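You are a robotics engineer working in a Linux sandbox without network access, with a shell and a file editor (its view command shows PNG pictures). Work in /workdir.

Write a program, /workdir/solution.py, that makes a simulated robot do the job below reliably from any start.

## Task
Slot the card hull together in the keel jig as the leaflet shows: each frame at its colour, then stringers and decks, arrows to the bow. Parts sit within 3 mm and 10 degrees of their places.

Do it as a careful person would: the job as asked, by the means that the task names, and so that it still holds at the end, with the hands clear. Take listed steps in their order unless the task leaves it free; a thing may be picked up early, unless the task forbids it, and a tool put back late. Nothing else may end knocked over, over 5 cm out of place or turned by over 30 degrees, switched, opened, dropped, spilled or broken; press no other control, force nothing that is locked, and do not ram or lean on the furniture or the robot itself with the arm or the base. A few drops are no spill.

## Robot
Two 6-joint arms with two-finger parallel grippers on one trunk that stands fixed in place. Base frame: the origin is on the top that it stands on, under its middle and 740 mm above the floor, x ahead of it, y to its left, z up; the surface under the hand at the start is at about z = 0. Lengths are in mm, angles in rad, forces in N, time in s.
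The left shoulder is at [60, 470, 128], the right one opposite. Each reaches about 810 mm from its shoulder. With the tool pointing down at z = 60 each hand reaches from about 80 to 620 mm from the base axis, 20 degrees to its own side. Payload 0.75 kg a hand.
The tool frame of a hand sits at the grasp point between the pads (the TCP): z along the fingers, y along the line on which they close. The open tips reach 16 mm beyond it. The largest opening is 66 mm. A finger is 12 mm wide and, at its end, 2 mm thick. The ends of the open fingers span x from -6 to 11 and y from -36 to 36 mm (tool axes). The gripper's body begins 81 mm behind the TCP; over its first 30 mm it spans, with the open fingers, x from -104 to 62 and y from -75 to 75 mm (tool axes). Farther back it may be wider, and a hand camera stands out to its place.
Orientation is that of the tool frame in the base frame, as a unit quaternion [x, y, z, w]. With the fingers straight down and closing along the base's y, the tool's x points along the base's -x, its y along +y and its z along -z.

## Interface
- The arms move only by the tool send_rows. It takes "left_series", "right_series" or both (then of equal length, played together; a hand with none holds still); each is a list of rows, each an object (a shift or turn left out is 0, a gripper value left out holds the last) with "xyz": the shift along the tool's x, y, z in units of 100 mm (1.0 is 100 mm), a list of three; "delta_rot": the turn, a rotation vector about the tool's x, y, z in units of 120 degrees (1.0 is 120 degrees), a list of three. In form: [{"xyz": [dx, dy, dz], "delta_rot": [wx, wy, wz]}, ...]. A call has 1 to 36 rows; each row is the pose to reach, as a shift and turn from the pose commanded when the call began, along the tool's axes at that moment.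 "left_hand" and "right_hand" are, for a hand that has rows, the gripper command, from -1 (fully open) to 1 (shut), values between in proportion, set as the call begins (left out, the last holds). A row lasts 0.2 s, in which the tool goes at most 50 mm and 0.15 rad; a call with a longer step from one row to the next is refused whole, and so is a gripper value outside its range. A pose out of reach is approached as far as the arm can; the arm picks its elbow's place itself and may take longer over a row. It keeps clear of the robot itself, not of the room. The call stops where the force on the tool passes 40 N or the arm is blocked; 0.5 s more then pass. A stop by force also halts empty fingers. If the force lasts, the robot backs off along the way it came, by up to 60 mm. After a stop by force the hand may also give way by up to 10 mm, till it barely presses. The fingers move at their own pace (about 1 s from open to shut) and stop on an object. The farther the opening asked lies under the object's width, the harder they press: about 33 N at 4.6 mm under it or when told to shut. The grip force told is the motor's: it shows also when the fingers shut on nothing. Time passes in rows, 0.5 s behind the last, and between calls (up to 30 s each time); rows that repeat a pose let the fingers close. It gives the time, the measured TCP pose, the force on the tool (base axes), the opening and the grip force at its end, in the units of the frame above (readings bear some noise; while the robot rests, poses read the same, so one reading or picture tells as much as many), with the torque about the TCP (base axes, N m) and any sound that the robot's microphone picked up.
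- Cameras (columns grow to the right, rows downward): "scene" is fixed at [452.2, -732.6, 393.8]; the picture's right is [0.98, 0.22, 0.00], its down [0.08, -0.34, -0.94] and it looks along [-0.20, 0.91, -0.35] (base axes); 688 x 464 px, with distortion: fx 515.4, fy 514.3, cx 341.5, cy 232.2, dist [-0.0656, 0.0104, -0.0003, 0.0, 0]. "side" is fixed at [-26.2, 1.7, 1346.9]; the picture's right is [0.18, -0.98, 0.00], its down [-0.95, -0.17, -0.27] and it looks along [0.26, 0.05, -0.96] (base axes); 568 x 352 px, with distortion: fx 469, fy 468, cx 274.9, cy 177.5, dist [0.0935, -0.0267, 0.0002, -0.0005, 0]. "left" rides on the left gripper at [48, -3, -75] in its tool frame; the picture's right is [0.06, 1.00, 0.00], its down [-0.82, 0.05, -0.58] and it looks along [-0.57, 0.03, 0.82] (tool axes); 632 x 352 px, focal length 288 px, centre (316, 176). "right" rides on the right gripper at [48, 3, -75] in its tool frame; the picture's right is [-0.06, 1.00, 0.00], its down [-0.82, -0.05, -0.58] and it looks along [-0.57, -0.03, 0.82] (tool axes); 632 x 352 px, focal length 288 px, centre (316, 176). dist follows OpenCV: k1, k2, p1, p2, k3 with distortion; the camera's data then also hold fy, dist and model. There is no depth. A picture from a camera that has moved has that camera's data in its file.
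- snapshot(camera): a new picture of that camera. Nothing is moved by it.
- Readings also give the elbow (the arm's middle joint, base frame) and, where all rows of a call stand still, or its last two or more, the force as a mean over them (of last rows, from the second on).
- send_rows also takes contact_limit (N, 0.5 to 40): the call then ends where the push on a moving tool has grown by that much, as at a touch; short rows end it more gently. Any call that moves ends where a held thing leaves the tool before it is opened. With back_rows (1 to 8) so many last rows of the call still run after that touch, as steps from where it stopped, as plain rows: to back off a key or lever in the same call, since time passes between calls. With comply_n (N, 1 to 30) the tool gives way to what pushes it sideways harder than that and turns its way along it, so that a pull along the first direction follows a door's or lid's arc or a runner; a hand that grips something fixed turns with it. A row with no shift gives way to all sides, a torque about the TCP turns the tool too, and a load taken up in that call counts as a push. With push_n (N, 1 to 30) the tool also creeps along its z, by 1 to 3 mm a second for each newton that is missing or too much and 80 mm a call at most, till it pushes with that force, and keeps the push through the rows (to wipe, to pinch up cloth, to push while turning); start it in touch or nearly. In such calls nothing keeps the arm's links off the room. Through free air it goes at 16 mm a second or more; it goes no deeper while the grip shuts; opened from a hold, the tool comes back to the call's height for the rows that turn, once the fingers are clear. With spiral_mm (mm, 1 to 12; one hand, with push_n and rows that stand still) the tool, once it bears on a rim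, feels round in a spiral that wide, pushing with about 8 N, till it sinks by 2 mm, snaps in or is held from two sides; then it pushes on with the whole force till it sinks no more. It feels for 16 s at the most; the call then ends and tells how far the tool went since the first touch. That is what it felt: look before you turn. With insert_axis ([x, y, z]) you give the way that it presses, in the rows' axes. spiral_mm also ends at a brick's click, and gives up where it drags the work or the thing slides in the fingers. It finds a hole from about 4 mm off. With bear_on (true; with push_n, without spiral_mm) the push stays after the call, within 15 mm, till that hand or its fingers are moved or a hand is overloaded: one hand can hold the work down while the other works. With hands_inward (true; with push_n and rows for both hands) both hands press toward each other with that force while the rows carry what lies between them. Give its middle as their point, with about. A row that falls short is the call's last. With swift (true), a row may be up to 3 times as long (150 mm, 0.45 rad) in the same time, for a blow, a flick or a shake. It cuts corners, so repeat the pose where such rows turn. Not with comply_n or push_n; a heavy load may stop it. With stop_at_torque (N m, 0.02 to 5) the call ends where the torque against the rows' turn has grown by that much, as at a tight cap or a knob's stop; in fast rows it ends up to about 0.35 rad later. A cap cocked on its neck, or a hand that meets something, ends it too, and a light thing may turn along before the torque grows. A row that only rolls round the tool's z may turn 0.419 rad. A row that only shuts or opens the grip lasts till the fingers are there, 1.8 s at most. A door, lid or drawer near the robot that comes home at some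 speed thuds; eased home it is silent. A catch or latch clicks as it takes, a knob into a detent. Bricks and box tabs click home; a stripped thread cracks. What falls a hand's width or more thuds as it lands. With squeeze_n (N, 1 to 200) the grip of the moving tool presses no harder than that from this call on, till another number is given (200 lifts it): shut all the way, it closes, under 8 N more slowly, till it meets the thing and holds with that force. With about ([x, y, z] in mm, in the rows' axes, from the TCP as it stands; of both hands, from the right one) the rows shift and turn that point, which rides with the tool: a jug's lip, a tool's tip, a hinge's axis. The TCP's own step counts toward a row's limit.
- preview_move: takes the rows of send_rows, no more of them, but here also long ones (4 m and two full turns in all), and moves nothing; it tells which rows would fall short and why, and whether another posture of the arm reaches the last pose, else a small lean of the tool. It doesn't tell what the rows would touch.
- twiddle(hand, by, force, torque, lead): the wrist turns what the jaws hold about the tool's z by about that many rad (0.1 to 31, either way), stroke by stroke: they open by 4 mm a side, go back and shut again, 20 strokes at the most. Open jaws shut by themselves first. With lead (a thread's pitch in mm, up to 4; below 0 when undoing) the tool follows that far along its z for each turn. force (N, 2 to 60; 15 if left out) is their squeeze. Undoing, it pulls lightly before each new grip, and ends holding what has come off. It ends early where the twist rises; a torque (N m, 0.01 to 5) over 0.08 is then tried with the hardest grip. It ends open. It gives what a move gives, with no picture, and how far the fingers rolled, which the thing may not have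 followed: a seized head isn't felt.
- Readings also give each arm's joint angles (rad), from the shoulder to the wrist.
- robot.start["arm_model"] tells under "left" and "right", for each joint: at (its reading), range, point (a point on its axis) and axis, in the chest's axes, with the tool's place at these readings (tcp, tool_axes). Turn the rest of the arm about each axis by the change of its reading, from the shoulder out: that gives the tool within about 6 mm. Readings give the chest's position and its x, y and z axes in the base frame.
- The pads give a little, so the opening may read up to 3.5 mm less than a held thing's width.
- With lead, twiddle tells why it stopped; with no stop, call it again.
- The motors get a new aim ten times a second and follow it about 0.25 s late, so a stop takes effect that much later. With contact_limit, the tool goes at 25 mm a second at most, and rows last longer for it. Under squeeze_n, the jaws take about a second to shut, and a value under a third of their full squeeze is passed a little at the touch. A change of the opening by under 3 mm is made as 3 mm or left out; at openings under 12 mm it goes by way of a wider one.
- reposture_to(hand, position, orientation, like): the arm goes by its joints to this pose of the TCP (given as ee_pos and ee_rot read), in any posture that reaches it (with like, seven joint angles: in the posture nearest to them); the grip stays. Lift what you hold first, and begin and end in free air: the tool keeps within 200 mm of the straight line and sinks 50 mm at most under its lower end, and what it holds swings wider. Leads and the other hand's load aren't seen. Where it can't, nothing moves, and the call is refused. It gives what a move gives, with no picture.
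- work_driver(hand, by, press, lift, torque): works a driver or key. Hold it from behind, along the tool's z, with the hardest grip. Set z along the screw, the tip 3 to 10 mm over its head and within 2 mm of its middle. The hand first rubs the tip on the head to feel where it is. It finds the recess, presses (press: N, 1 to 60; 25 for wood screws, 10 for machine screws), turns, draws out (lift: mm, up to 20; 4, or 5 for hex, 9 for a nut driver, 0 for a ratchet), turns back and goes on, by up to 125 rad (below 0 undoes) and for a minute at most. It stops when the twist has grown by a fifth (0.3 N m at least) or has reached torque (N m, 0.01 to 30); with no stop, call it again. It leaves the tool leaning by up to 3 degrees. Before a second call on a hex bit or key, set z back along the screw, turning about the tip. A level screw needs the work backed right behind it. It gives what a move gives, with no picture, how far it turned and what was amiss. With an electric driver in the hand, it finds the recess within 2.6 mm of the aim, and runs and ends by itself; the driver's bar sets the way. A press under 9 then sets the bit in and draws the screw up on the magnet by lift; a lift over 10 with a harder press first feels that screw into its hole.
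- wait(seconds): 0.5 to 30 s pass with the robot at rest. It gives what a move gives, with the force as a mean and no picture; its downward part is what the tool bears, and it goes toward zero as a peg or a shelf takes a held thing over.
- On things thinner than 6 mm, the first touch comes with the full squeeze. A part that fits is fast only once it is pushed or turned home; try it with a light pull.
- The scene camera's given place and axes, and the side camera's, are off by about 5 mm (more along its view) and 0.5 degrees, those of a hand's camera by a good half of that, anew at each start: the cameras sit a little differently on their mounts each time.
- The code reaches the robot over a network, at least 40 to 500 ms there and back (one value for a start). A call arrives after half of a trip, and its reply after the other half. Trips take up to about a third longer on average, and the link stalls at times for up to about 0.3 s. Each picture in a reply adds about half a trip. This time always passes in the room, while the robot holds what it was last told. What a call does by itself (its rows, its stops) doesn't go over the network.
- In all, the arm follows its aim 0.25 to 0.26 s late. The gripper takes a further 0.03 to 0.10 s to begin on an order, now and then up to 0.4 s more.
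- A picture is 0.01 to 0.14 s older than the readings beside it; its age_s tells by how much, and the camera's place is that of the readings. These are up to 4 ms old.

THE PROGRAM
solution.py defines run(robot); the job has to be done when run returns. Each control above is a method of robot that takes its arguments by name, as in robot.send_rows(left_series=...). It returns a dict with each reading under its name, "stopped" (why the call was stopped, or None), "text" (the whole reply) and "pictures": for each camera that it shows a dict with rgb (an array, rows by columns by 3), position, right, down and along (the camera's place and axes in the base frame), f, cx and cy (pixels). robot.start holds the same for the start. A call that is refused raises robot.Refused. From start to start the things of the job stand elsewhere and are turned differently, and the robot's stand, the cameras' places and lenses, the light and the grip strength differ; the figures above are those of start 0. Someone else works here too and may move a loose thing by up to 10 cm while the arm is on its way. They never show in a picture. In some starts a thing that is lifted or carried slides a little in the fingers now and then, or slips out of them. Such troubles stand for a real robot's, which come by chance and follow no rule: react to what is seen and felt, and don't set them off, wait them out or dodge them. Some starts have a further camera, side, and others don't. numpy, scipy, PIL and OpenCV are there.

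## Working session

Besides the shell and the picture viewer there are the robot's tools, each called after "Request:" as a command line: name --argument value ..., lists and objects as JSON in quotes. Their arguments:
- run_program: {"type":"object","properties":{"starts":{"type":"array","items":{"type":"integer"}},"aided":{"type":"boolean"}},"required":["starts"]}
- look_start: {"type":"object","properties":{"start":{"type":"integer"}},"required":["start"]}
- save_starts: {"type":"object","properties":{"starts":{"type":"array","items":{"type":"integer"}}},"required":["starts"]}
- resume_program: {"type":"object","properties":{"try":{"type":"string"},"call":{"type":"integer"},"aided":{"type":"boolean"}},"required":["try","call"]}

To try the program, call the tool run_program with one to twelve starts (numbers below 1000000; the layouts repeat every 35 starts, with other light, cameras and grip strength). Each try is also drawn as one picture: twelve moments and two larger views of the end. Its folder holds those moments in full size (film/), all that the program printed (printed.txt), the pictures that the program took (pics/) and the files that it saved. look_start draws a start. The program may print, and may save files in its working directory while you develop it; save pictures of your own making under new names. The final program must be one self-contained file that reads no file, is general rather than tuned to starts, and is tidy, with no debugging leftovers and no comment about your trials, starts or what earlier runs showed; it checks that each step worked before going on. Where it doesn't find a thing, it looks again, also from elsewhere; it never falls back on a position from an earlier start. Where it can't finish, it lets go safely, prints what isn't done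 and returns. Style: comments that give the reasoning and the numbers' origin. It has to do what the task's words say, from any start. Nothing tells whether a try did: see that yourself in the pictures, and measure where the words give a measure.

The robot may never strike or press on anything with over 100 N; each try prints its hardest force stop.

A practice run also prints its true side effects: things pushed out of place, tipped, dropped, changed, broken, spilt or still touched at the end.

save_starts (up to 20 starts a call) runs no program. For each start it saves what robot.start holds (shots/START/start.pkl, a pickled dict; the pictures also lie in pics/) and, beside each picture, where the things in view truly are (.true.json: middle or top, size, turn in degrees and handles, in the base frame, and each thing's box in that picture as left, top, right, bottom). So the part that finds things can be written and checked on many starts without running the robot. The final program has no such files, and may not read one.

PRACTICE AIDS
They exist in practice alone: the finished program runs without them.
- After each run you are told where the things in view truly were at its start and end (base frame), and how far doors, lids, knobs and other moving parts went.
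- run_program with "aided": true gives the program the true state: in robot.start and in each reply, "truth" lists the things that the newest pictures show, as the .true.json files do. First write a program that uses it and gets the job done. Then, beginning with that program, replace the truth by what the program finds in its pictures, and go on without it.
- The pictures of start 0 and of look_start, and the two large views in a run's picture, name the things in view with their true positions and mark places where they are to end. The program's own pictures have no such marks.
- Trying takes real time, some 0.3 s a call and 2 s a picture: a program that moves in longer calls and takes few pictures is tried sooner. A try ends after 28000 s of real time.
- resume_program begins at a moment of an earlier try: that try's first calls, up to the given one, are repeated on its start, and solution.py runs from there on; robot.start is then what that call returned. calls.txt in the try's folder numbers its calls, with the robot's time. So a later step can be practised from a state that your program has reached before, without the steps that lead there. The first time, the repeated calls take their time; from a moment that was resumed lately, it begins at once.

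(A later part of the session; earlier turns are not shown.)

```bash
cd /workdir; cat runs/006_start5/printed.txt | cut -c1-230 | head -40; echo; head -75 runs/006_start0/printed.txt | cut -c1-230; grep -n "FIT_IN black" -A 32 runs/006_start0/printed.txt | cut -c1-230
```

```text
      see 000 f True 0.71/461 0.7s
      see 000 l True 0.66/538 0.7s tool [-2.5  8.3 -0.1 -0.9  1.7 -3.3]
      see 000 r True 0.64/481 0.7s tool [-4.5 -5.3  0.8 -0.9  1.4 -0.7]
FIT_IN keel
PICK left keel  grasp [ 0. 40. 32.] z [0.0, 0.0, -1.0]
     8.5 c2 l 18 to [137.7  48.2 103.8] miss [ 0.3 -0.1 -0.6  0.1  0.1 -0.1] open 35.9 F [-22.  19.  -6.]
      see 001 l True 0.72/368 0.1s tool [ 0.7  2.3 -0.5  0.4  0.   0. ] | keel 0.69/137 by [-0.2  0.9 -0.  -0.   0.2 -0.1] at [137.8   5.8   6. ] -0
    11.1 c4 l  7 to [137.8  49.1  53.8] miss [ 0.8 -0.2 -0.4  0.2  0.  -0. ] open 35.9 F [ 4. -4.  6.]
      see 002 l True 0.71/280 0.1s tool [-0.4 -0.4 -0.3 -0.   0.  -0. ]
    13.2 c6 l  5 to [138.1  48.5  53.2] miss [-0.4  0.2  0.   0.1  0.1 -0. ] open 2.7 F [-13.  12.   0.]
    14.9 c7 l  5 to [137.7  48.7  78.2] miss [-1.7  1.2 -1.9  0.2  0.3 -0. ] open 3.1 F [ -4.   2. -10.]
    16.6 c8 l  5 to [136.   49.9 135.4] miss [-0.7  0.8 -1.3 -0.1 -0.1  0.1] open 2.7 F [-24.  21.  -8.]
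    19.9 c9 l 13 to [-118.    47.8  135.2] miss [-0.4 -1.2  0.   0.   0.1 -0. ] open 2.7 F [  8. -17.   3.]
    24.6 c11 r 14 to [-182.  -134.3  130. ] miss [ 3.2  0.3  2.8  0.1 -0.3 -0.3] open 65.9 F [ 4. 14.  1.]
      see 003 l True 0.76/390 0.1s tool [ 0.  -0.5 -0.3  0.1 -0.3 -0.1] | keel 0.64/138 by [-5.5 -1.4 -0.1 -0.  -0.  -7.6] off [-9.3 -1.3 72.2  0.3  0.1 -8.9]
      see 004 r True 0.67/256 0.1s tool [ 1.6 -1.3 -0.3  0.   0.2  0.1] | keel 0.33/418 by [-0.3  0.3 -0.4  0.3  0.2 -0.1] off [-10.   -0.7  71.6   0.6   0.2  -9. ]
SET_IN left keel
    27.6 c14 l  7 to [-118.4   49.5   83.5] miss [ 0.7 -1.1 -0.3 -0.1 -0.   0.1] open 2.7 F [ 1. -4.  7.]
      see 005 l True 0.70/317 0.1s tool [ 0.8  0.1 -0.3 -0.1 -0.   0.2] | keel 0.23/117 by [-0.1  0.1  0.  -0.1  0.2 -0.3] off [ 1.7 -1.1 21.7 -0.3  0.1 -0. ]
      see 006 r True 0.55/293 0.1s tool [ 0.2 -0.3 -0.3 -0.1 -0.  -0.2] | keel 0.15/333 by [ 0.1 -0.2  0.4 -0.2 -0.   0.1] off [ 2.1 -1.3 22.3 -0.5  0.2  0.1]
    29.5 c17 l  2 to [-118.7   49.4   83.2] miss [ 1.2  1.9 -0.6  0.4  0.2  0.1] open 2.7 F [ 4. -4. -4.]
    30.6 c18 l  2 to [-118.8   49.3   83.2] miss [ 0.8 -0.7 -0.5 -0.1 -0.1  0.3] open 2.7 F [ 0. -2. -4.]
    31.7 c19 l  2 to [-118.8   49.3   83.2] miss [ 0.4 -0.3 -0.3 -0.1 -0.  -0.1] open 2.7 F [ 4. -9. -3.]
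    33.4 c20 l  5 to [-118.3   49.1   72.9] miss [ 0.4 -1.1  4.3 -0.4 -0.1  0. ] open 2.7 F [ 3. -5. 20.]
    35.5 c21 l  7 to [-117.9   48.    57.2] miss [ 0.7 -2.9 15.9 -1.6 -0.7 -0. ] open 3.1 F [ 1. -3. 32.]
   !! send_rows stopped in row 7 (left hand): the force on the tool passed its limit at 46 N (the readings are from after the stop); the commanded pose is now the measured one | , 0.511] / right_elbow: [65.1, -434.0, 432.2] / left
TROUBLE the left arm stopped: stopped in row 7 (left hand): the force on the tool passed its limit at 46 N (the readings are from after the stop); the commanded pose is now the measured one
    37.5 c22 l  7 to [-117.3   45.1   50.4] miss [ 0.3 -1.3 22.2 -1.6 -0.8  0. ] open 3.1 F [-2.  5. -3.]
Traceback (most recent call last):
  File "/workdir/dev/wrap.py", line 70, in main
    try: H.run(Log(robot))
         ~~~~~^^^^^^^^^^^^
  File "solution.py", line 1360, in run
    Job(robot).run()
    ~~~~~~~~~~~~~~^^
  File "solution.py", line 1356, in run
    self.fit_in(part)
    ~~~~~~~~~~~^^^^^^
  File "/workdir/dev/wrap.py", line 61, in g
    return f(self,*a,**k)

      see 000 f True 0.71/431 0.7s
      see 000 l True 0.66/504 0.7s tool [-7.9  4.1 -0.5 -1.6  0.1  2.1]
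      see 000 r True 0.69/383 0.6s tool [-2.1 -0.3  3.   2.6  3.7 -3.5]
FIT_IN keel
PICK left keel  grasp [ 0. 40. 32.] z [0.0, -0.17, -0.98]
     8.0 c2 l 18 to [137.8  44.3 104.1] miss [-0.5  0.9  0.8 -0.   0.2  0. ] open 35.9 F [-24.  16.  -6.]
      see 001 l True 0.72/276 0.1s tool [ 0.2  0.2 -0.7 -0.2  0.   0.1] | keel 0.77/121 by [ 0.1  0.1 -0.   0.  -0.1 -0. ] at [138.2   4.9   6. ] -0
    10.5 c4 l  7 to [137.9  44.4  54.1] miss [-0.9  0.8 -3.7  0.4  0.1  0.3] open 35.9 F [ 4. -2.  6.]
      see 002 l True 0.73/213 0.1s tool [ 0.3  0.1  0.  -0.   0.1  0.1]
    12.0 c6 l  2 to [137.9  44.4  54.2] miss [ 0.4 -0.9 -0.7  0.2 -0.2 -0.1] open 35.9 F [-13.  10.  -0.]
    13.7 c7 l  5 to [138.3  43.5  53.5] miss [ 0.1 -0.2  0.2 -0.2  0.   0. ] open 2.7 F [ 19. -13.   5.]
    15.4 c8 l  5 to [138.4  43.3  78.7] miss [-0.1  0.6 -0.1  0.2 -0.1 -0.3] open 2.7 F [ 1. -0. -8.]
    17.1 c9 l  5 to [138.3  44.  135.5] miss [ 0.9  1.   0.7  0.1 -0.4  0.1] open 2.7 F [-21.  17.  -6.]
    20.4 c10 l 13 to [-118.    43.6  135.4] miss [ 0.4  0.2  0.9  0.1 -0.2 -0.1] open 2.7 F [ 7. -9. -2.]
    26.2 c12 r 11 to [-218.9 -103.3  127.4] miss [-1.1 -1.6 -1.5 -0.3  0.2 -0.1] open 65.9 F [1. 2. 6.]
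      see 003 l True 0.76/320 0.1s tool [ 0.4  0.5  0.6 -0.  -0.1  0.1] | keel 0.67/136 by [-0.4 -0.3 -0.6  0.   0.5 -0. ] off [-0.5  0.3 75.1  0.2  0.1 -0.1]
      see 004 r True 0.72/606 0.1s tool [-0.3 -1.5 -0.7  0.5 -0.   0.2] | keel 0.69/275 by [-0.1  0.1  0.   0.1  0.1 -0. ] off [-0.6  0.5 75.1  0.3  0.2 -0.2]
SET_IN left keel
    29.1 c15 l  7 to [-118.    43.8   83.9] miss [-0.5  1.  -1.1  0.4 -0.1  0.1] open 2.7 F [ 1. -2.  6.]
      see 005 l True 0.76/336 0.1s tool [ 0.3  0.  -0.1 -0.   0.1  0.1] | keel 0.73/136 by [ 0.3  0.  -0.  -0.  -0.4 -0.1] off [ 0.1  1.3 20.5  0.3 -0.3  0.2]
      see 006 r True 0.65/217 0.1s tool [-0.2 -0.1  0.2 -0.1  0.2 -0.1] | keel 0.63/381 by [-0.1  0.1 -0.   0.1  0.1  0. ] off [ 0.   1.4 20.3  0.4 -0.2  0.2]
    31.1 c18 l  2 to [-118.    43.8   83.9] miss [ 0.  -0.3  0.7 -0.1  0.2 -0.2] open 2.7 F [-2.  2. -4.]
    32.2 c19 l  2 to [-118.    43.8   83.9] miss [-0.8  1.2 -2.5 -0.   0.1 -0.1] open 2.7 F [ 1. -0. -3.]
    33.3 c20 l  2 to [-118.    43.8   83.9] miss [ 0.5 -1.3  1.5 -0.2 -0.  -0.1] open 2.7 F [-4.  8. -5.]
    34.4 c21 l  2 to [-118.    43.8   83.9] miss [ 0.2  0.7 -0.5  0.2 -0.1  0.2] open 2.7 F [ 6. -9.  2.]
    35.5 c22 l  2 to [-118.    43.8   83.9] miss [-0.2 -0.8  0.3 -0.1 -0.1 -0.1] open 2.7 F [-3.  2. -5.]
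    37.1 c23 l  5 to [-118.2   43.    74.2] miss [-0.2  0.2 -0.7  0.2  0.1  0. ] open 2.7 F [ 1. -1.  5.]
    38.8 c24 l  5 to [-118.4   43.2   59.8] miss [ 0.3 -0.5  5.9 -0.3 -0.2  0. ] open 2.7 F [ 1.  0. 21.]
    40.1 c25 l  3 to [-118.1   42.6   58.9] miss [ 0.  -0.   6.8 -0.   0.  -0. ] open 2.7 F [-2.  5. 19.]
      see 007 l True 0.78/299 0.1s tool [ 0.3  0.1  0.1  0.  -0.   0. ] | keel 0.62/147 by [ 0.   0.3 -0.4 -0.7 -0.  -0.1] off [ 0.4 -0.9  3.6 -0.9 -0.2 -0.1]
      see 008 r True 0.73/245 0.1s tool [-0.1  0.1  0.4 -0.   0.   0. ] | keel 0.32/364 by [-0.2 -0.3 -0.2 -0.2  0.2  0. ] off [ 0.2 -1.2  3.4 -1.1 -0.  -0.1]
    42.5 c28 l  4 to [-117.9   42.8   80.3] miss [ 0.1 -0.2 -2.1  0.3  0.2 -0.1] open 2.7 F [ -1.   0. -11.]
    43.6 c29 l  2 to [-118.1   43.    85.1] miss [ 1.1 -1.1  0.3 -0.1 -0.2 -0.2] open 2.7 F [ 0.  0. -9.]
      see 009 l True 0.77/344 0.1s tool [ 0.2 -0.3  0.3 -0.  -0.  -0.1] | keel 0.67/132 by [-0.   0.1 -0.2  0.3 -0.1 -0. ] off [ 1.3 -1.5 22.4  0.2 -0.3 -0.3]
      see 010 r True 0.68/230 0.1s tool [-0.2 -0.   0.2 -0.1  0.1  0. ] | keel 0.33/387 by [-0.2 -0.  -0.2  0.   0.2 -0. ] off [ 1.  -1.4 22.   0.2 -0.1 -0.3]
    45.6 c32 l  2 to [-118.    43.2   85.3] miss [-0.4  0.1 -0.9 -0.1 -0.1 -0. ] open 2.7 F [ 4. -8. -5.]
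    47.3 c33 l  5 to [-118.3   43.3   74.4] miss [-0.5  0.7 -1.1  0.  -0.  -0. ] open 2.7 F [1. 0. 6.]
    49.0 c34 l  5 to [-118.8   44.    61. ] miss [ 0.6 -0.5  4.7 -0.3 -0.3  0.2] open 2.7 F [ 1. -0. 18.]
    50.3 c35 l  3 to [-118.2   43.5   59.6] miss [ 0.2 -0.3  6.1 -0.2 -0.   0. ] open 2.7 F [ 1.  1. 20.]
      see 011 l True 0.78/318 0.1s tool [-0.1 -0.   0.  -0.   0.  -0. ] | keel 0.58/165 by [ 0.9 -0.9  0.1 -0.9 -0.9 -0.2] off [ 1.1 -1.3  2.9 -1.4 -1.3 -0.1]
      see 012 r True 0.71/241 0.2s tool [ 0.2  0.1  0.   0.1 -0.  -0. ] | keel 0.31/370 by [-0.2  0.2  0.1  0.1  0.2  0. ] off [ 0.7 -0.9  3.  -1.3 -1.1 -0.1]
    52.8 c38 l  4 to [-118.4   43.4   79.9] miss [-0.3 -0.9 -1.2  0.1  0.  -0.2] open 2.7 F [ -2.  -1. -11.]
    54.0 c39 l  2 to [-118.2   43.2   85.6] miss [ 0.5 -1.4 -0.1 -0.2  0.  -0. ] open 2.7 F [-7. 11. -2.]
      see 013 l True 0.79/352 0.1s tool [0.1 0.  0.2 0.1 0.  0. ] | keel 0.68/133 by [-0.2  0.1 -0.3  0.3  0.1  0.1] off [ 0.3 -1.4 22.   0.1  0.1  0.1]
      see 014 r True 0.63/233 0.1s tool [-0.1  0.1  0.1 -0.   0.  -0. ] | keel 0.31/379 by [-0.2  0.3  0.2  0.2  0.3  0. ] off [-0.  -1.  22.1  0.3  0.4  0.1]
    55.9 c42 l  2 to [-118.    43.1   85.5] miss [-0.1 -0.5 -1.2  0.1  0.  -0.2] open 2.7 F [  7. -13.  -2.]
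    57.0 c43 l  2 to [-118.    43.1   85.5] miss [-0.1 -0.4 -0.8  0.1  0.  -0.1] open 2.7 F [ 5. -9. -4.]
    58.7 c44 l  5 to [-118.1   42.8   74.7] miss [-0.3  0.4  0.1  0.  -0.   0. ] open 2.7 F [ 1. -0.  6.]
    60.4 c45 l  5 to [-118.3   43.2   61.1] miss [ 0.3 -0.3  4.5 -0.3 -0.2  0. ] open 2.7 F [ 3. -2. 17.]
    61.6 c46 l  3 to [-118.1   42.9   60.8] miss [ 0.1 -0.1  4.9 -0.2 -0.   0. ] open 2.7 F [-1.  1. 16.]
      see 015 l True 0.78/312 0.1s tool [ 0.1 -0.1  0.1  0.  -0.  -0. ] | keel 0.72/132 by [-0.4  0.2 -2.3  0.3  0.5 -0. ] off [-0.1 -0.6  0.1  0.   0.4 -0.1]
      see 016 r True 0.72/273 0.2s tool [ 0.1 -0.1 -0.   0.1  0.  -0.1] | keel 0.66/356 by [-0.1 -0.2 -0.2 -0.1  0.1  0. ] off [-0.2 -0.7 -0.1 -0.1  0.4 -0. ]
LET_GO left keel
    64.3 c49 l  5 to [-117.9   42.7   65.6] miss [-0.5  0.6 -3.1  0.2  0.1 -0. ] open 15.8 F [-1.  2. -5.]
    66.4 c50 l  7 to [-118.4   43.3  114.1] miss [ 0.3  0.1  1.9 -0.1 -0.1 -0.1] open 15.8 F [ 0. -1. -8.]
      see 017 l True 0.76/381 0.1s tool [-0.1 -0.3  0.1 -0.1  0.   0. ] | keel 0.76/119 by [ 0.4 -0.3 -0.2  0.1 -0.6  0.1] off [ 0.2 -1.  -0.3 -0.  -0.2  0. ]
      see 018 r True 0.73/285 0.2s tool [ 0.  -0.1 -0.1  0.  -0.   0. ] | keel 0.65/376 by [-0.3  0.3  0.1 -0.   0.3 -0. ] off [-0.1 -0.7 -0.2 -0.   0.1  0. ]
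FIT_IN red frame
PICK left red frame  grasp [-13.   0.  40.] z [0.34, 0.0, -0.94]
    73.5 c53 l 17 to [-15.5 -40.2 104. ] miss [-0.4 -0.3 -0.1 -0.2  0.1  0.3] open 35.7 F [-7. 16. -2.]
      see 019 l True 0.70/438 0.2s tool [0.3 0.4 0.1 0.1 0.  0.1] | red frame 0.72/43 by [ 0.1 -0.   0.  -0.1 -0.  -0.1] at [  0.1 -40.    6. ] 0
    75.8 c55 l  6 to [-15.5 -40.1  61.9] miss [-0.8 -0.6 -0.8 -0.   0.1  0.3] open 35.7 F [ 2. -3.  5.]
      see 020 l True 0.71/556 0.1s tool [ 0.5  0.2 -0.2  0.   0.  -0. ]
    78.0 c57 l  5 to [-15.8 -40.5  60.8] miss [ 0.1  0.3  0.3  0.1 -0.   0. ] open 3.1 F [ 2. -5.  0.]
    79.7 c58 l  5 to [-15.7 -40.2  86.1] miss [ 0.5 -0.   1.3 -0.   0.1  0.1] open 3.1 F [ 0. -1. -8.]
    81.4 c59 l  5 to [-15.3 -40.2 142.9] miss [-0.2 -0.9  2.  -0.2  0.3  0.2] open 3.1 F [ 1. -0. -9.]
    84.5 c60 l 12 to [-133.7  149.3  142.9] miss [ 0.  -1.   0.7 -0.3 -0.   0.2] open 3.1 F [  6. -11.   2.]
    87.2 c61 r  8 to [-112.8  -46.1  135.5] miss [ 0.5  0.4  1.4 -0.  -0.1  0.2] open 65.9 F [-10. -15.  -1.]
      see 021 l True 0.76/352 0.1s tool [0.7 0.2 0.6 0.2 0.1 0.1] | red frame 0.81/35 by [-0.4  0.3  3.8  0.4 -2.6 -0.2] off [-0.4 -0.9 77.   0.2 -2.7 -0.1]
      see 022 r True 0.66/294 0.1s tool [-1.1  0.2 -0.3  0.4  0.4  0.8] | red frame 0.67/29 by [ 0.7 -0.  -1.4 -0.   0.6 -0. ] off [ 0.3 -0.9 75.5  0.2 -2.1 -0.1]
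SET_IN left red frame
    89.9 c64 l  6 to [-132.1  149.3  101.1] miss [-0.8  0.5 -1.3  0.3  0.1 -0.1] open 3.1 F [-1. -2.  6.]
      see 023 l True 0.71/213 0.1s tool [ 0.1 -0.2 -0.  -0.  -0.1 -0. ] | red frame 0.78/38 by [ 0.   0.1  0.   0.  -0.1  0.1] off [-0.8  0.5 30.6  0.3 -0.   0. ]
      see 024 r True 0.66/278 0.1s tool [ 0.5 -0.5 -0.3 -0.2 -0.  -0.2] | red frame 0.62/21 by [ 0.   0.  -0.2  0.   0.1  0. ] off [-0.8  0.4 30.4  0.3  0.1  0. ]
    91.9 c67 l  2 to [-132.3  149.4  101.3] miss [ 0.3 -0.4 -0.4 -0.1  0.2  0.2] open 3.1 F [ 0.  0. -9.]
297:FIT_IN black frame
298-   342.7 c260 l  5 to [-115.9  145.1  146. ] miss [ 0.4  0.6  0.   0.3 -0.5 -0.2] open 65.5 F [ 9. -8. -1.]
299-PICK right black frame  grasp [-13.   0.  40.] z [0.57, 0.0, -0.82]
300-   345.4 c261 r 10 to [-19.5   0.  102.8] miss [ 0.2  1.4  0.9 -0.2  0.2  0.2] open 35.7 F [-10. -32.  -3.]
301-      see 099 r True 0.70/791 0.1s tool [-1.5 -1.4 -1.1  0.2 -0.1 -0.1] | black frame 0.72/62 by [-0.2  0.2  0.   0.   0.   0.1] at [-0.3  0.2  5.9] -0
302-   347.7 c263 r  6 to [-19.7   0.2  60.7] miss [ 0.5 -1.4  0.   0.2  0.  -0.1] open 35.7 F [1. 7. 5.]
303-      see 100 r True 0.69/999 0.1s tool [ 0.1  0.3 -0.  -0.1  0.1  0. ]
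304-   349.2 c265 r  2 to [-19.5   0.1  60.7] miss [ 0.6 -1.   1.2 -0.   0.  -0.2] open 35.7 F [-10. -30.  -2.]
305-   350.3 c266 r  2 to [-19.5   0.1  60.7] miss [ 0.4  0.3  0.4  0.1 -0.1 -0. ] open 35.7 F [0. 1. 5.]
306-   352.0 c267 r  5 to [-19.1   0.4  61.1] miss [ 0.   0.3 -0.2  0.1  0.   0. ] open 2.7 F [ 7. 20.  2.]
307-   353.6 c268 r  5 to [-19.1   0.7  86. ] miss [-0.6  1.1  5.1  0.5  0.1  0.1] open 2.7 F [-2. -6. -7.]
308-   355.4 c269 r  5 to [-19.7   1.8 143.3] miss [-1.   1.2 -0.4  0.   0.3  0.3] open 2.7 F [ -7. -24.  -4.]
309-   358.5 c270 r 12 to [-136.8 -186.   143.3] miss [-0.2 -0.3  0.7  0.4 -0.   0. ] open 2.7 F [ 3. 17. -0.]
310-   361.0 c271 l  9 to [-115.9  -39.1  128.5] miss [-0.1  1.9 -0.2 -0.  -0.2 -0. ] open 65.5 F [-6. 10. -3.]
311-      see 101 r True 0.68/594 0.1s tool [ 0.5 -0.9  0.4  0.3 -0.3  0.2] | black frame 0.71/77 by [ 0.6 -0.2 -0.2 -0.2  0.2 -0.3] off [ 1.6 -0.1 73.8  0.3 -0.  -0.1]
312-      see 102 l True 0.75/445 0.1s tool [ 0.4 -0.7  0.4  0.1  0.   0. ] | black frame 0.80/53 by [-0.4 -0.   0.6 -0.1 -0.2  0. ] off [ 1.2 -0.2 74.5  0.2 -0.2 -0.1]
313-SET_IN right black frame
314-   363.7 c274 r  6 to [-137.  -186.2  102.7] miss [ 0.6  0.8  1.1  0.1  0.  -0.1] open 2.7 F [0. 2. 7.]
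315-      see 103 r True 0.68/319 0.1s tool [ 0.   0.3 -0.6  0.   0.1  0. ] | black frame 0.62/69 by [-0.1  0.1 -0.1  0.   0.1  0.2] off [ 0.4  1.3 32.4  0.1  0.2  0.1]
316-      see 104 l True 0.75/420 0.1s tool [-0.3  0.7  0.1  0.  -0.   0. ] | black frame 0.82/43 by [-0.1  0.   0.   0.   0.  -0. ] off [ 0.3  1.2 32.4  0.2  0.3  0.1]
317-   365.6 c277 r  2 to [-137.  -186.2  102.8] miss [ 0.5 -0.5 -1.3 -0.   0.1 -0.1] open 2.7 F [ 3. 11. -2.]
318-   366.7 c278 r  2 to [-137.  -186.2  102.8] miss [ 0.2  0.7  0.6  0.  -0.1  0. ] open 2.7 F [ 1. -0. -9.]
319-   367.8 c279 r  2 to [-137.  -186.2  102.8] miss [-0.8  1.6  0.2  0.4  0.2  0. ] open 2.7 F [ 2. 14. -1.]
320-   368.9 c280 r  2 to [-137.  -186.2  102.8] miss [ 0.3 -0.6  0.5 -0.1 -0.3 -0. ] open 2.7 F [2. 8. 1.]
321-   370.0 c281 r  2 to [-137.  -186.2  102.8] miss [-0.4  1.  -0.   0.2  0.1 -0.1] open 2.7 F [ -3. -13.   1.]
322-   371.7 c282 r  5 to [-137.4 -185.2   92.8] miss [ 0.8  0.6  2.   0.2 -0.3  0.1] open 2.7 F [-2.  1. 10.]
323-   !! send_rows stopped in row 8 (right hand): the force on the tool passed its limit at 42 N (the readings are from after the stop); the commanded pose is now the measured one | t_elbow: [78.0, -360.2, 412.9] / right joints a
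324-TROUBLE the right arm stopped: stopped in row 8 (right hand): the force on the tool passed its limit at 42 N (the readings are from after the stop); the commanded pose is now the measured one
325-   374.1 c283 r  8 to [-136.6 -184.6   68.7] miss [ 2.3 -0.6 22.4  1.5 -1.8 -0.5] open 2.9 F [-2. -2.  2.]
326-Traceback (most recent call last):
327-  File "/workdir/dev/wrap.py", line 70, in main
328-    try: H.run(Log(robot))
329-         ~~~~~^^^^^^^^^^^^
```

View /workdir/runs/006_start0/film.png

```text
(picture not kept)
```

```bash
cd /workdir; sed -n 75,296p runs/006_start0/printed.txt | cut -c1-200 | sed 's/ True//; s/ 0\.[0-9]s//' | grep -v "^PICK\|^LET" | awk '/SET_IN/{f=1} /FIT_IN/{f=0} f||/by.*off/' | head -150
```

```text
      see 025 l 0.67/189 tool [-0.1  0.1  0.3  0.  -0.1 -0. ] | red frame 0.76/34 by [-2.3  0.1 -0.7  0.1  2.2  0.2] off [-1.6 -0.   1.2  0.   2.1  0.5]
      see 026 r 0.65/267 tool [-0.3  0.   0.2 -0.  -0.   0.1] | red frame 0.83/16 by [ 1.2  0.  -0.8  0.  -0.2  0. ] off [-0.4  0.   0.3  0.   1.9  0.5]
      see 027 l 0.73/305 tool [ 0.2 -0.1  0.2 -0.1  0.1  0.1] | red frame 0.77/43 by [ 0.1  0.1  0.3  0.2 -2.  -0.1] off [-0.3  0.1  0.6  0.2 -0.1  0.4]
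      see 028 r 0.65/277 tool [ 0.1  0.  -0.1 -0.   0.   0. ] | red frame 0.82/19 by [ 0.  -0.  -0.2 -0.   0.1 -0. ] off [-0.3  0.1  0.4  0.2 -0.   0.3]
      see 031 l 0.73/388 tool [ 0.4 -0.3  0.2  0.2  0.2  0. ] | orange frame 0.68/46 by [-1.5 -0.8  0.5 -0.9 -1.8 -0. ] off [-1.3 -0.5 72.8 -0.8 -1.7 -0.2]
      see 032 r 0.68/374 tool [ 0.2 -0.7 -0.4  0.   0.1 -0.1] | orange frame 0.62/38 by [ 1.4  0.3 -0.7  0.2 -0.   0. ] off [ 0.2 -0.2 72.2 -0.6 -1.7 -0.2]
SET_IN left orange frame
   117.6 c88 l  5 to [-131.8  107.5  105. ] miss [ 0.4  0.9 -1.7  0.  -0.1  0.2] open 3.1 F [-1. -3.  8.]
      see 033 l 0.68/241 tool [-0.6  0.2 -0.4  0.  -0.2 -0. ] | orange frame 0.66/43 by [ 0.5  0.2  0.1  0.2 -0.3 -0. ] off [ 0.6  1.3 30.   0.2 -0.7  0.1]
      see 034 r 0.66/377 tool [-0.2  0.4  0.8  0.1 -0.1  0.1] | orange frame 0.65/33 by [ 0.2 -0.  -0.3 -0.   0.3 -0. ] off [ 0.9  1.3 29.6  0.1 -0.4  0.1]
   119.6 c91 l  2 to [-132.4  107.5  105.3] miss [ 0.6  0.4  0.6 -0.2  0.  -0. ] open 3.1 F [  1.  -1. -10.]
   121.2 c92 l  5 to [-131.8  108.    95.9] miss [ 0.1  0.4  0.2  0.  -0.1 -0.2] open 3.1 F [ 0. -0.  7.]
   123.6 c93 l  8 to [-131.6  108.4   71.3] miss [-0.2 -0.3  1.1  0.   0.  -0. ] open 3.1 F [-0. -1. 11.]
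   124.6 c94 l  2 to [-131.8  108.1   71.3] miss [ 0.  -0.1  1.   0.   0.   0. ] open 3.1 F [-4.  4.  9.]
      see 035 l 0.63/288 tool [-0.  -0.3  0.3  0.2 -0.1  0.1] | orange frame 0.56/41 by [-0.2 -0.1  0.  -0.1  0.3  0. ] off [ 0.4  0.  -0.6  0.   0.2 -0.1]
      see 036 r 0.68/356 tool [-0.  -0.   0.1 -0.  -0.   0. ] | orange frame 0.68/27 by [-0.1  0.3  0.2  0.3  0.5  0. ] off [ 0.4  0.3 -0.4  0.3  0.7 -0.1]
   127.2 c97 l  5 to [-131.8  107.7   72.7] miss [-0.3  0.6 -1.1  0.5  0.   0.1] open 16.2 F [-0.  4. -5.]
   129.1 c98 l  6 to [-132.2  108.3  114.1] miss [-0.9 -0.4  1.   0.2 -0.   0.1] open 16.2 F [ 0. -0. -9.]
      see 037 l 0.68/350 tool [ 0.7 -0.3  0.4 -0.1  0.2  0. ] | orange frame 0.67/55 by [-0.2  0.1  0.5  0.1 -1.   0.2] off [ 0.2  0.3  0.1  0.4 -0.3  0. ]
      see 038 r 0.67/346 tool [ 0.6 -0.1 -0.   0.1  0.  -0.1] | orange frame 0.70/33 by [-0.5 -0.   0.5 -0.   0.3 -0. ] off [-0.4  0.3  0.6  0.4  0.   0. ]
      see 041 l 0.73/561 tool [ 0.9 -0.2  0.1  0.2  0.1  0.2] | yellow frame 0.65/71 by [-5.6 -0.6 -1.5 -1.1  4.   0.6] off [-4.6 -0.5 72.2 -1.   4.   0.6]
      see 042 r 0.67/393 tool [ 0.3 -0.  -0.6  0.1  0.2  0.3] | yellow frame 0.55/62 by [ 3.4  0.   0.1 -0.  -1.8 -0. ] off [-1.1 -0.4 72.3 -1.   2.2  0.6]
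SET_IN left yellow frame
   154.4 c115 l  6 to [-136.1   65.5  104.4] miss [-0.4 -0.1 -2.   0.1  0.2 -0.1] open 2.7 F [-0.  3.  4.]
      see 043 l 0.70/302 tool [ 0.2  0.2 -0.3  0.1  0.   0. ] | yellow frame 0.57/46 by [-0.4 -0.1  0.1  0.   0.1 -0.1] off [-1.   0.1 29.7  0.2  0.4 -0.2]
      see 044 r 0.67/394 tool [-0.2 -0.1  0.2  0.   0.1  0.1] | yellow frame 0.64/49 by [ 0.3  0.1  0.2  0.  -0.3  0.1] off [-0.5  0.2 30.1  0.2  0.1 -0.2]
   156.9 c118 l  5 to [-136.3   65.7   92.2] miss [-0.3  0.1 -0.3  0.  -0.1 -0.1] open 2.7 F [-1. -2.  7.]
   159.0 c119 l  7 to [-136.5   65.7   70.1] miss [-0.4 -1.4  2.2 -0.1 -0.1  0.2] open 2.7 F [-3.  0.  9.]
   160.1 c120 l  2 to [-137.    64.4   70.1] miss [ 0.1  0.3  1.1  0.1  0.1 -0.1] open 2.7 F [-1.  5.  7.]
      see 045 l 0.63/160 tool [-0.1  0.8 -0.3 -0.3  0.1 -0. ] | yellow frame 0.62/65 by [ 0.6  0.   1.3  0.2 -1.5 -0.2] off [-0.8 -0.1  0.2  0.3 -1.4 -0.4]
      see 046 r 0.67/374 tool [ 0.4 -0.2  0.1  0.   0.1 -0. ] | yellow frame 0.71/41 by [ 0.9  0.  -0.4  0.  -0.2 -0. ] off [ 0.2 -0.1 -0.2  0.3 -1.6 -0.4]
   162.7 c123 l  5 to [-137.    65.5   71. ] miss [-0.2 -0.3 -0.6  0.   0.   0. ] open 15.8 F [-2.  4. -4.]
   164.5 c124 l  6 to [-137.2   65.2  113.2] miss [-0.1 -1.8  0.5 -0.3  0.1 -0. ] open 15.8 F [ 1. -0. -9.]
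      see 047 l 0.73/444 tool [-0.3  0.   0.   0.  -0.1 -0.1] | yellow frame 0.61/50 by [-0.2  0.   0.3 -0.2  1.3  0.6] off [ 0.  -0.   0.1  0.1 -0.3  0.2]
      see 048 r 0.67/384 tool [-0.3 -0.2  0.2 -0.  -0.   0. ] | yellow frame 0.71/54 by [ 0.   0.1 -0.1  0.1  0.1 -0. ] off [ 0.   0.  -0.1  0.2 -0.1  0.2]
      see 051 l 0.71/408 tool [ 0.1  0.9 -0.1  0.1  0.  -0.1] | green frame 0.74/65 by [ 0.7 -0.   0.2 -0.1 -0.2  0.1] off [-0.8  0.8 73.9  0.  -0.5 -0. ]
      see 052 r 0.69/407 tool [ 1.1  0.1  1.1  0.1  0.  -0. ] | green frame 0.78/53 by [-0.3  0.   0.3  0.   0.1  0. ] off [-1.2  0.8 74.1  0.1 -0.4 -0. ]
SET_IN left green frame
   183.0 c139 l  6 to [-133.3   23.8  103.2] miss [ 0.1  0.6 -1.1 -0.  -0.1 -0. ] open 2.7 F [ 0. -2.  6.]
      see 053 l 0.70/194 tool [ 0.2 -0.1 -0.   0.1 -0.   0.1] | green frame 0.73/58 by [-0.2 -0.4 -0.  -0.4  0.1 -0.2] off [ 0.2  0.2 30.9 -0.3 -0.  -0.1]
      see 054 r 0.69/388 tool [-0.2 -0.1  0.1  0.  -0.   0.1] | green frame 0.83/42 by [ 0.1  0.  -0.1  0.  -0.  -0. ] off [ 0.3  0.2 30.8 -0.3 -0.  -0.1]
   185.5 c142 l  5 to [-133.    24.3   92.1] miss [-0.2  0.5 -0.8  0.1  0.   0.2] open 2.7 F [-0. -2.  6.]
   187.6 c143 l  7 to [-133.2   24.8   69.2] miss [ 0.   0.4  1.9 -0.1 -0.1  0.1] open 2.7 F [-2. -4. 10.]
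   188.7 c144 l  2 to [-133.2   25.2   69.2] miss [-0.  -0.2  1.8  0.  -0.1 -0. ] open 2.7 F [-1. -2. 11.]
      see 055 l 0.62/178 tool [-0.1 -1.2 -0.1 -0.1 -0.1 -0. ] | green frame 0.76/57 by [-0.  -0.1  0.1 -0.2  0.   0. ] off [ 0.3 -0.4 -0.2 -0.6 -0.3  0.2]
      see 056 r 0.68/385 tool [-0.2 -0.2 -0.2  0.   0.1  0.1] | green frame 0.79/36 by [-0.   0.   0.1  0.1 -0.1  0. ] off [ 0.3 -0.3  0.  -0.5 -0.4  0.2]
   191.3 c147 l  5 to [-133.3   23.8   71. ] miss [ 0.1  0.4 -1.1  0.2 -0.  -0.1] open 15.8 F [-0.  4. -4.]
   193.2 c148 l  6 to [-133.2   24.2  114. ] miss [-0.3 -1.1  0.4 -0.1  0.3 -0.2] open 15.8 F [ -0.  -0. -10.]
      see 057 l 0.72/288 tool [ 0.  -0.2  0.2  0.2 -0.   0.1] | green frame 0.83/52 by [-0.3  0.3 -0.   0.7  0.4  0.1] off [ 0.  -0.1 -0.   0.1  0.1  0.3]
      see 058 r 0.68/391 tool [ 0.1 -0.2 -0.2 -0.  -0.  -0. ] | green frame 0.80/47 by [-0.1  0.2  0.4  0.2 -0.1  0. ] off [-0.   0.2  0.4  0.4 -0.   0.3]
      see 061 l 0.73/380 tool [ 0.   0.  -0.5  0.3 -0.   0.1] | teal frame 0.74/70 by [-0.6 -0.8 -0.4 -1.1  0.2  0.1] off [-2.  -1.9 71.1 -0.9 -0.   0.4]
      see 062 r 0.69/361 tool [ 0.2 -1.   0.6  0.  -0.1  0. ] | teal frame 0.81/54 by [-0.2  0.   0.2  0.   0.   0. ] off [-2.2 -1.8 71.3 -0.9  0.   0.4]
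SET_IN left teal frame
   212.3 c163 l  5 to [-133.1  -18.3  104. ] miss [-0.2  0.1 -2.   0.2 -0.2  0.2] open 2.7 F [-1. -3.  6.]
      see 063 l 0.68/186 tool [-0.1 -0.2 -0.1 -0.1 -0.3  0.2] | teal frame 0.76/62 by [-0.  -0.  -0.1 -0.   0.1 -0. ] off [ 0.1  0.1 30.   0.1 -0.5  0.3]
      see 064 r 0.67/370 tool [-0.1  0.7  0.1  0.1  0.1  0. ] | teal frame 0.79/43 by [ 0.1 -0.  -0.2 -0.  -0.  -0. ] off [ 0.3  0.1 29.9  0.  -0.5  0.3]
   214.9 c166 l  5 to [-133.3  -18.4   92. ] miss [ 0.4 -0.2 -0.3  0.4  0.  -0. ] open 2.7 F [ 0. -3.  7.]
   217.0 c167 l  7 to [-133.   -18.6   70.1] miss [-0.2 -1.2  1.4  0.2  0.2  0.1] open 2.7 F [-1. -5. 12.]
   218.1 c168 l  2 to [-133.1  -19.7   70.2] miss [-0.1 -0.2  1.4 -0.  -0.1  0.1] open 2.7 F [-1. -2. 12.]
      see 065 l 0.60/154 tool [ 0.2  0.9  0.4  0.   0.2 -0.2] | teal frame 0.76/68 by [ 0.   0.2  0.2  0.1 -0.1  0.1] off [ 0.3  0.3 -0.1  0.8 -0.3  0.5]
      see 066 r 0.67/344 tool [ 0.2  0.3  0.1  0.   0.1 -0.1] | teal frame 0.76/41 by [ 0.1 -0.   0.  -0.  -0.   0. ] off [ 0.4  0.3 -0.   0.8 -0.3  0.5]
   220.7 c171 l  5 to [-133.  -19.   72.] miss [ 0.3 -0.4  0.5  0.1  0.2 -0.1] open 15.8 F [-2.  8. -4.]
   222.6 c172 l  6 to [-132.7  -19.4  114. ] miss [ 0.  -1.8  1.8 -0.3  0.1  0. ] open 15.8 F [ 1. -0. -8.]
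      see 067 l 0.69/274 tool [ 0.1  0.1 -0.  -0.1  0.   0. ] | teal frame 0.72/71 by [-0.2 -0.1  0.1 -0.7  0.3  0.2] off [ 0.1  0.2  0.1  0.1 -0.   0.7]
      see 068 r 0.67/345 tool [ 0.1  0.1  0.1  0.   0.  -0. ] | teal frame 0.74/50 by [-0.  -0.1  0.3 -0.1  0.   0. ] off [ 0.1  0.1  0.4  0.  -0.   0.7]
      see 071 r 0.70/470 tool [-1.  -0.6  0.3  0.1 -0.1 -0. ] | blue frame 0.67/70 by [-0.4 -0.5  0.1 -0.7  0.3 -0.1] off [-2.6 -0.7 71.3 -0.7  0.2 -0.2]
      see 072 l 0.75/268 tool [ 0.8  0.7  0.7 -0.2 -0.  -0. ] | blue frame 0.79/54 by [ 0.  -0.   0.1 -0.  -0.1  0. ] off [-2.5 -0.8 71.4 -0.7  0.1 -0.2]
SET_IN right blue frame
   247.2 c188 r  5 to [-132.7  -60.4  103.5] miss [ 1.2  0.4 -1.4 -0.1 -0.1 -0.2] open 2.7 F [1. 3. 6.]
      see 073 r 0.74/207 tool [ 0.  -0.1 -0.4  0.1 -0.   0. ] | blue frame 0.68/69 by [ 0.2 -0.1 -0.1  0.  -0.1 -0.1] off [ 1.6  0.2 30.2  0.  -0.2 -0.3]
      see 074 l 0.74/242 tool [ 0.2 -0.   0.3 -0.   0.   0. ] | blue frame 0.82/39 by [ 0.1 -0.  -0.1 -0.   0.   0. ] off [ 1.6  0.2 30.   0.  -0.2 -0.3]
   249.1 c191 r  2 to [-132.9  -60.4  103.7] miss [ 0.3 -0.1 -0.8  0.1  0.   0.1] open 2.7 F [ 4. 15. -4.]
   250.8 c192 r  5 to [-132.6  -60.5   92.9] miss [ 0.7  0.1 -0.5  0.2 -0.2 -0.1] open 2.7 F [-0.  2.  7.]
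   252.9 c193 r  7 to [-132.   -60.3   69.7] miss [-0.7  0.2  1.5  0.2 -0.2 -0.2] open 2.7 F [-0.  8. 11.]
   254.0 c194 r  2 to [-132.6  -60.1   69.6] miss [-0.1  0.2  1.6 -0.  -0.1  0. ] open 2.7 F [-1.  1.  9.]
      see 075 r 0.69/148 tool [-0.3 -0.4  0.1  0.   0.1 -0.1] | blue frame 0.68/67 by [ 0.1 -0.3  0.2 -0.1 -0.2 -0.4] off [ 0.4  0.2 -0.1  0.4 -0.5 -0.7]
      see 076 l 0.74/255 tool [ 0.  -0.2  0.3  0.   0.1  0.1] | blue frame 0.79/24 by [-0.2  0.   0.1  0.   0.1 -0. ] off [ 0.3  0.2 -0.   0.4 -0.4 -0.7]
   256.5 c197 r  5 to [-133.   -60.3   71.3] miss [-0.3  0.4 -0.9 -0.  -0.  -0. ] open 15.8 F [-0. -0. -2.]
   258.4 c198 r  6 to [-133.2  -59.9  114. ] miss [-0.1  0.4 -1.6 -0.2  0.3 -0.1] open 15.8 F [-0.  1. -9.]
      see 077 r 0.69/327 tool [ 0.  -0.5  0.4  0.  -0.2  0.1] | blue frame 0.80/60 by [-0.2 -0.6  0.4 -1.   0.3  0.3] off [-0.  -0.4  0.4 -0.6 -0.1 -0.4]
      see 078 l 0.74/265 tool [ 0.  -0.2  0.  -0.   0.1 -0.1] | blue frame 0.81/31 by [ 0.3  0.  -0.4  0.  -0.   0. ] off [ 0.3 -0.4 -0.  -0.5 -0.1 -0.4]
      see 081 l 0.72/438 tool [-0.2  0.6 -0.7  0.2 -0.1  0. ] | purple frame 0.76/54 by [-1.1  0.  -0.3  0.1  0.6 -0.1] off [-2.   0.7 68.6  0.1  0.5  0.1]
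      see 082 r 0.68/486 tool [ 1.7 -0.8  1.5  0.4  0.2  0.4] | purple frame 0.82/55 by [ 0.7 -0.  -0.4 -0.1 -0.3 -0. ] off [-1.3  0.7 68.2  0.   0.2  0. ]
SET_IN left purple frame
   285.5 c216 l  5 to [-132.3 -102.2  105.5] miss [ 0.3  0.3 -2.9  0.3 -0.  -0.1] open 2.7 F [ 0. -3.  6.]
      see 083 l 0.74/170 tool [ 0.1 -0.2  0.1  0.1  0.1  0. ] | purple frame 0.78/71 by [ 0.2 -0.2  0.  -0.2 -0.1 -0. ] off [ 0.5  0.1 29.1  0.1  0.  -0.1]
      see 084 r 0.68/483 tool [ 0.2 -0.3 -0.4 -0.1 -0.  -0. ] | purple frame 0.68/46 by [ 0.1 -0.   0.1 -0.  -0.2  0. ] off [ 0.6  0.1 29.3  0.  -0.2 -0.1]
   288.0 c219 l  5 to [-131.9 -102.2   92.8] miss [-0.2  0.3 -1.6 -0.   0.   0. ] open 2.7 F [ 1. -4.  6.]
   289.9 c220 l  6 to [-132.1 -101.8   71.4] miss [-0.3 -0.1  1.7  0.1 -0.3 -0. ] open 2.7 F [ 1. -8. 10.]
   291.0 c221 l  2 to [-132.3 -102.    71.4] miss [-0.1 -0.1  1.8  0.  -0.  -0. ] open 2.7 F [-2.  7.  7.]
      see 085 l 0.73/228 tool [-0.  -0.1  0.   0.1 -0.   0. ] | purple frame 0.71/63 by [ 0.1 -0.3 -0.1 -0.3 -0.  -0.1] off [ 0.5  0.1 -0.3 -0.  -0.5 -0.1]
      see 086 r 0.69/489 tool [-0.1 -0.  -0.   0.   0.   0. ] | purple frame 0.75/40 by [-0.1  0.   0.3  0.  -0.1  0. ] off [ 0.4  0.1  0.1 -0.  -0.6 -0.1]
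   293.6 c224 l  5 to [-132.5 -102.1   73.3] miss [-0.6  0.6 -1.   0.4  0.1 -0.1] open 15.8 F [-3. 10. -4.]
   295.4 c225 l  6 to [-133.1 -101.5  114. ] miss [ 0.3 -0.6  0.1  0.   0.1 -0.1] open 15.8 F [-0. -1. -8.]
      see 087 l 0.70/287 tool [-0.1 -0.4 -0.1 -0.  -0.   0. ] | purple frame 0.82/57 by [-0.3  0.1  0.1  0.3  0.5  0. ] off [ 0.   0.2  0.3  0.3 -0.1 -0.1]
      see 088 r 0.70/490 tool [-0.2  0.1  0.  -0.   0.   0. ] | purple frame 0.76/50 by [-0.  -0.   0.2 -0.   0.1 -0. ] off [ 0.   0.2  0.4  0.2 -0.  -0.1]
      see 091 r 0.69/451 tool [-0.  -0.8  0.2  0.2 -0.2  0.2] | pink frame 0.74/70 by [-0.8  0.1 -1.5  0.2  0.2 -0.3] off [ 0.3 -1.4 70.6 -0.1 -0.1 -0.2]
      see 092 l 0.72/383 tool [ 1.   0.2  0.2 -0.2  0.2  0.3] | pink frame 0.74/53 by [ 0.  -0.   0.1 -0.  -0.1  0. ] off [ 0.4 -1.5 70.8 -0.1 -0.1 -0.2]
SET_IN right pink frame
   323.9 c243 r  5 to [-130.7 -144.1  105.7] miss [ 0.4 -0.1  1.   0.1 -0.2 -0.2] open 2.7 F [1. 3. 6.]
      see 093 r 0.70/202 tool [ 0.1  0.2  0.  -0.   0.  -0.1] | pink frame 0.73/68 by [-0.1  0.1  0.   0.1 -0.   0.1] off [ 0.6  0.3 33.1  0.2 -0.1 -0.2]
      see 094 l 0.72/369 tool [-0.2  0.2  0.5  0.1 -0.1 -0.2] | pink frame 0.80/40 by [ 0.1 -0.  -0.  -0.   0.   0. ] off [ 0.8  0.3 33.1  0.2 -0.1 -0.2]
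   325.9 c246 r  2 to [-130.7 -144.   105.7] miss [ 0.6 -0.2  0.2 -0.  -0.1  0.1] open 2.7 F [1. 3. 5.]
   326.9 c247 r  2 to [-130.7 -144.   105.7] miss [-0.3 -0.8  0.4 -0.1  0.2 -0.4] open 2.7 F [ -2. -13.  -4.]
   328.0 c248 r  2 to [-130.7 -144.   105.7] miss [-0.3  0.5 -0.6  0.1  0.2  0.3] open 2.7 F [1. 6. 4.]
   329.3 c249 r  2 to [-130.7 -144.   105.7] miss [ 0.4 -1.3  0.1 -0.3 -0.2 -0.1] open 2.7 F [ 0. -3. -7.]
   330.4 c250 r  2 to [-130.7 -144.   105.7] miss [ 0.7  0.3  0.8  0.1 -0.1 -0.1] open 2.7 F [-3. -9. -3.]
   332.1 c251 r  5 to [-130.  -143.8   96.5] miss [-0.   0.4  0.1 -0.2 -0.  -0. ] open 2.7 F [1. 3. 7.]
   334.4 c252 r  8 to [-130.  -143.5   71.6] miss [-0.4  0.1  1.9  0.  -0.1 -0. ] open 2.7 F [-2.  4. 11.]
   335.5 c253 r  2 to [-130.4 -143.4   71.6] miss [-0.2  0.   1.9 -0.1 -0.2 -0. ] open 2.7 F [-1.  4. 12.]
      see 095 r 0.68/150 tool [-0.1 -0.2 -0.3  0.1 -0.1 -0.1] | pink frame 0.64/67 by [-0.2 -0.2  0.1 -0.2  0.2 -0.2] off [ 0.4  0.2 -0.3 -0.2 -0.4 -0.4]
      see 096 l 0.73/361 tool [-0.   0.   0.4 -0.   0.  -0.1] | pink frame 0.75/24 by [ 0.1 -0.  -0.1  0.   0.   0. ] off [ 0.5  0.2 -0.4 -0.2 -0.4 -0.4]
   338.1 c256 r  5 to [-130.7 -143.5   73.2] miss [0.  0.7 0.5 0.1 0.1 0.3] open 15.8 F [ 1.  5. -0.]
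   340.0 c257 r  6 to [-130.6 -142.8  113.9] miss [ 0.2 -0.1 -0.4  0.1 -0.  -0.1] open 15.8 F [ 1. -1. -9.]
      see 097 r 0.68/270 tool [-0.1 -0.2  0.5 -0.1 -0.   0. ] | pink frame 0.69/62 by [-0.3 -0.8  0.4 -0.7  0.3 -0.1] off [ 0.2 -0.6  0.  -1.  -0.  -0.5]
      see 098 l 0.73/364 tool [-0.1  0.1  0.1  0.   0.   0. ] | pink frame 0.78/28 by [ 0.3 -0.  -0.3 -0.  -0.2  0. ] off [ 0.5 -0.7 -0.2 -1.  -0.2 -0.5]
```

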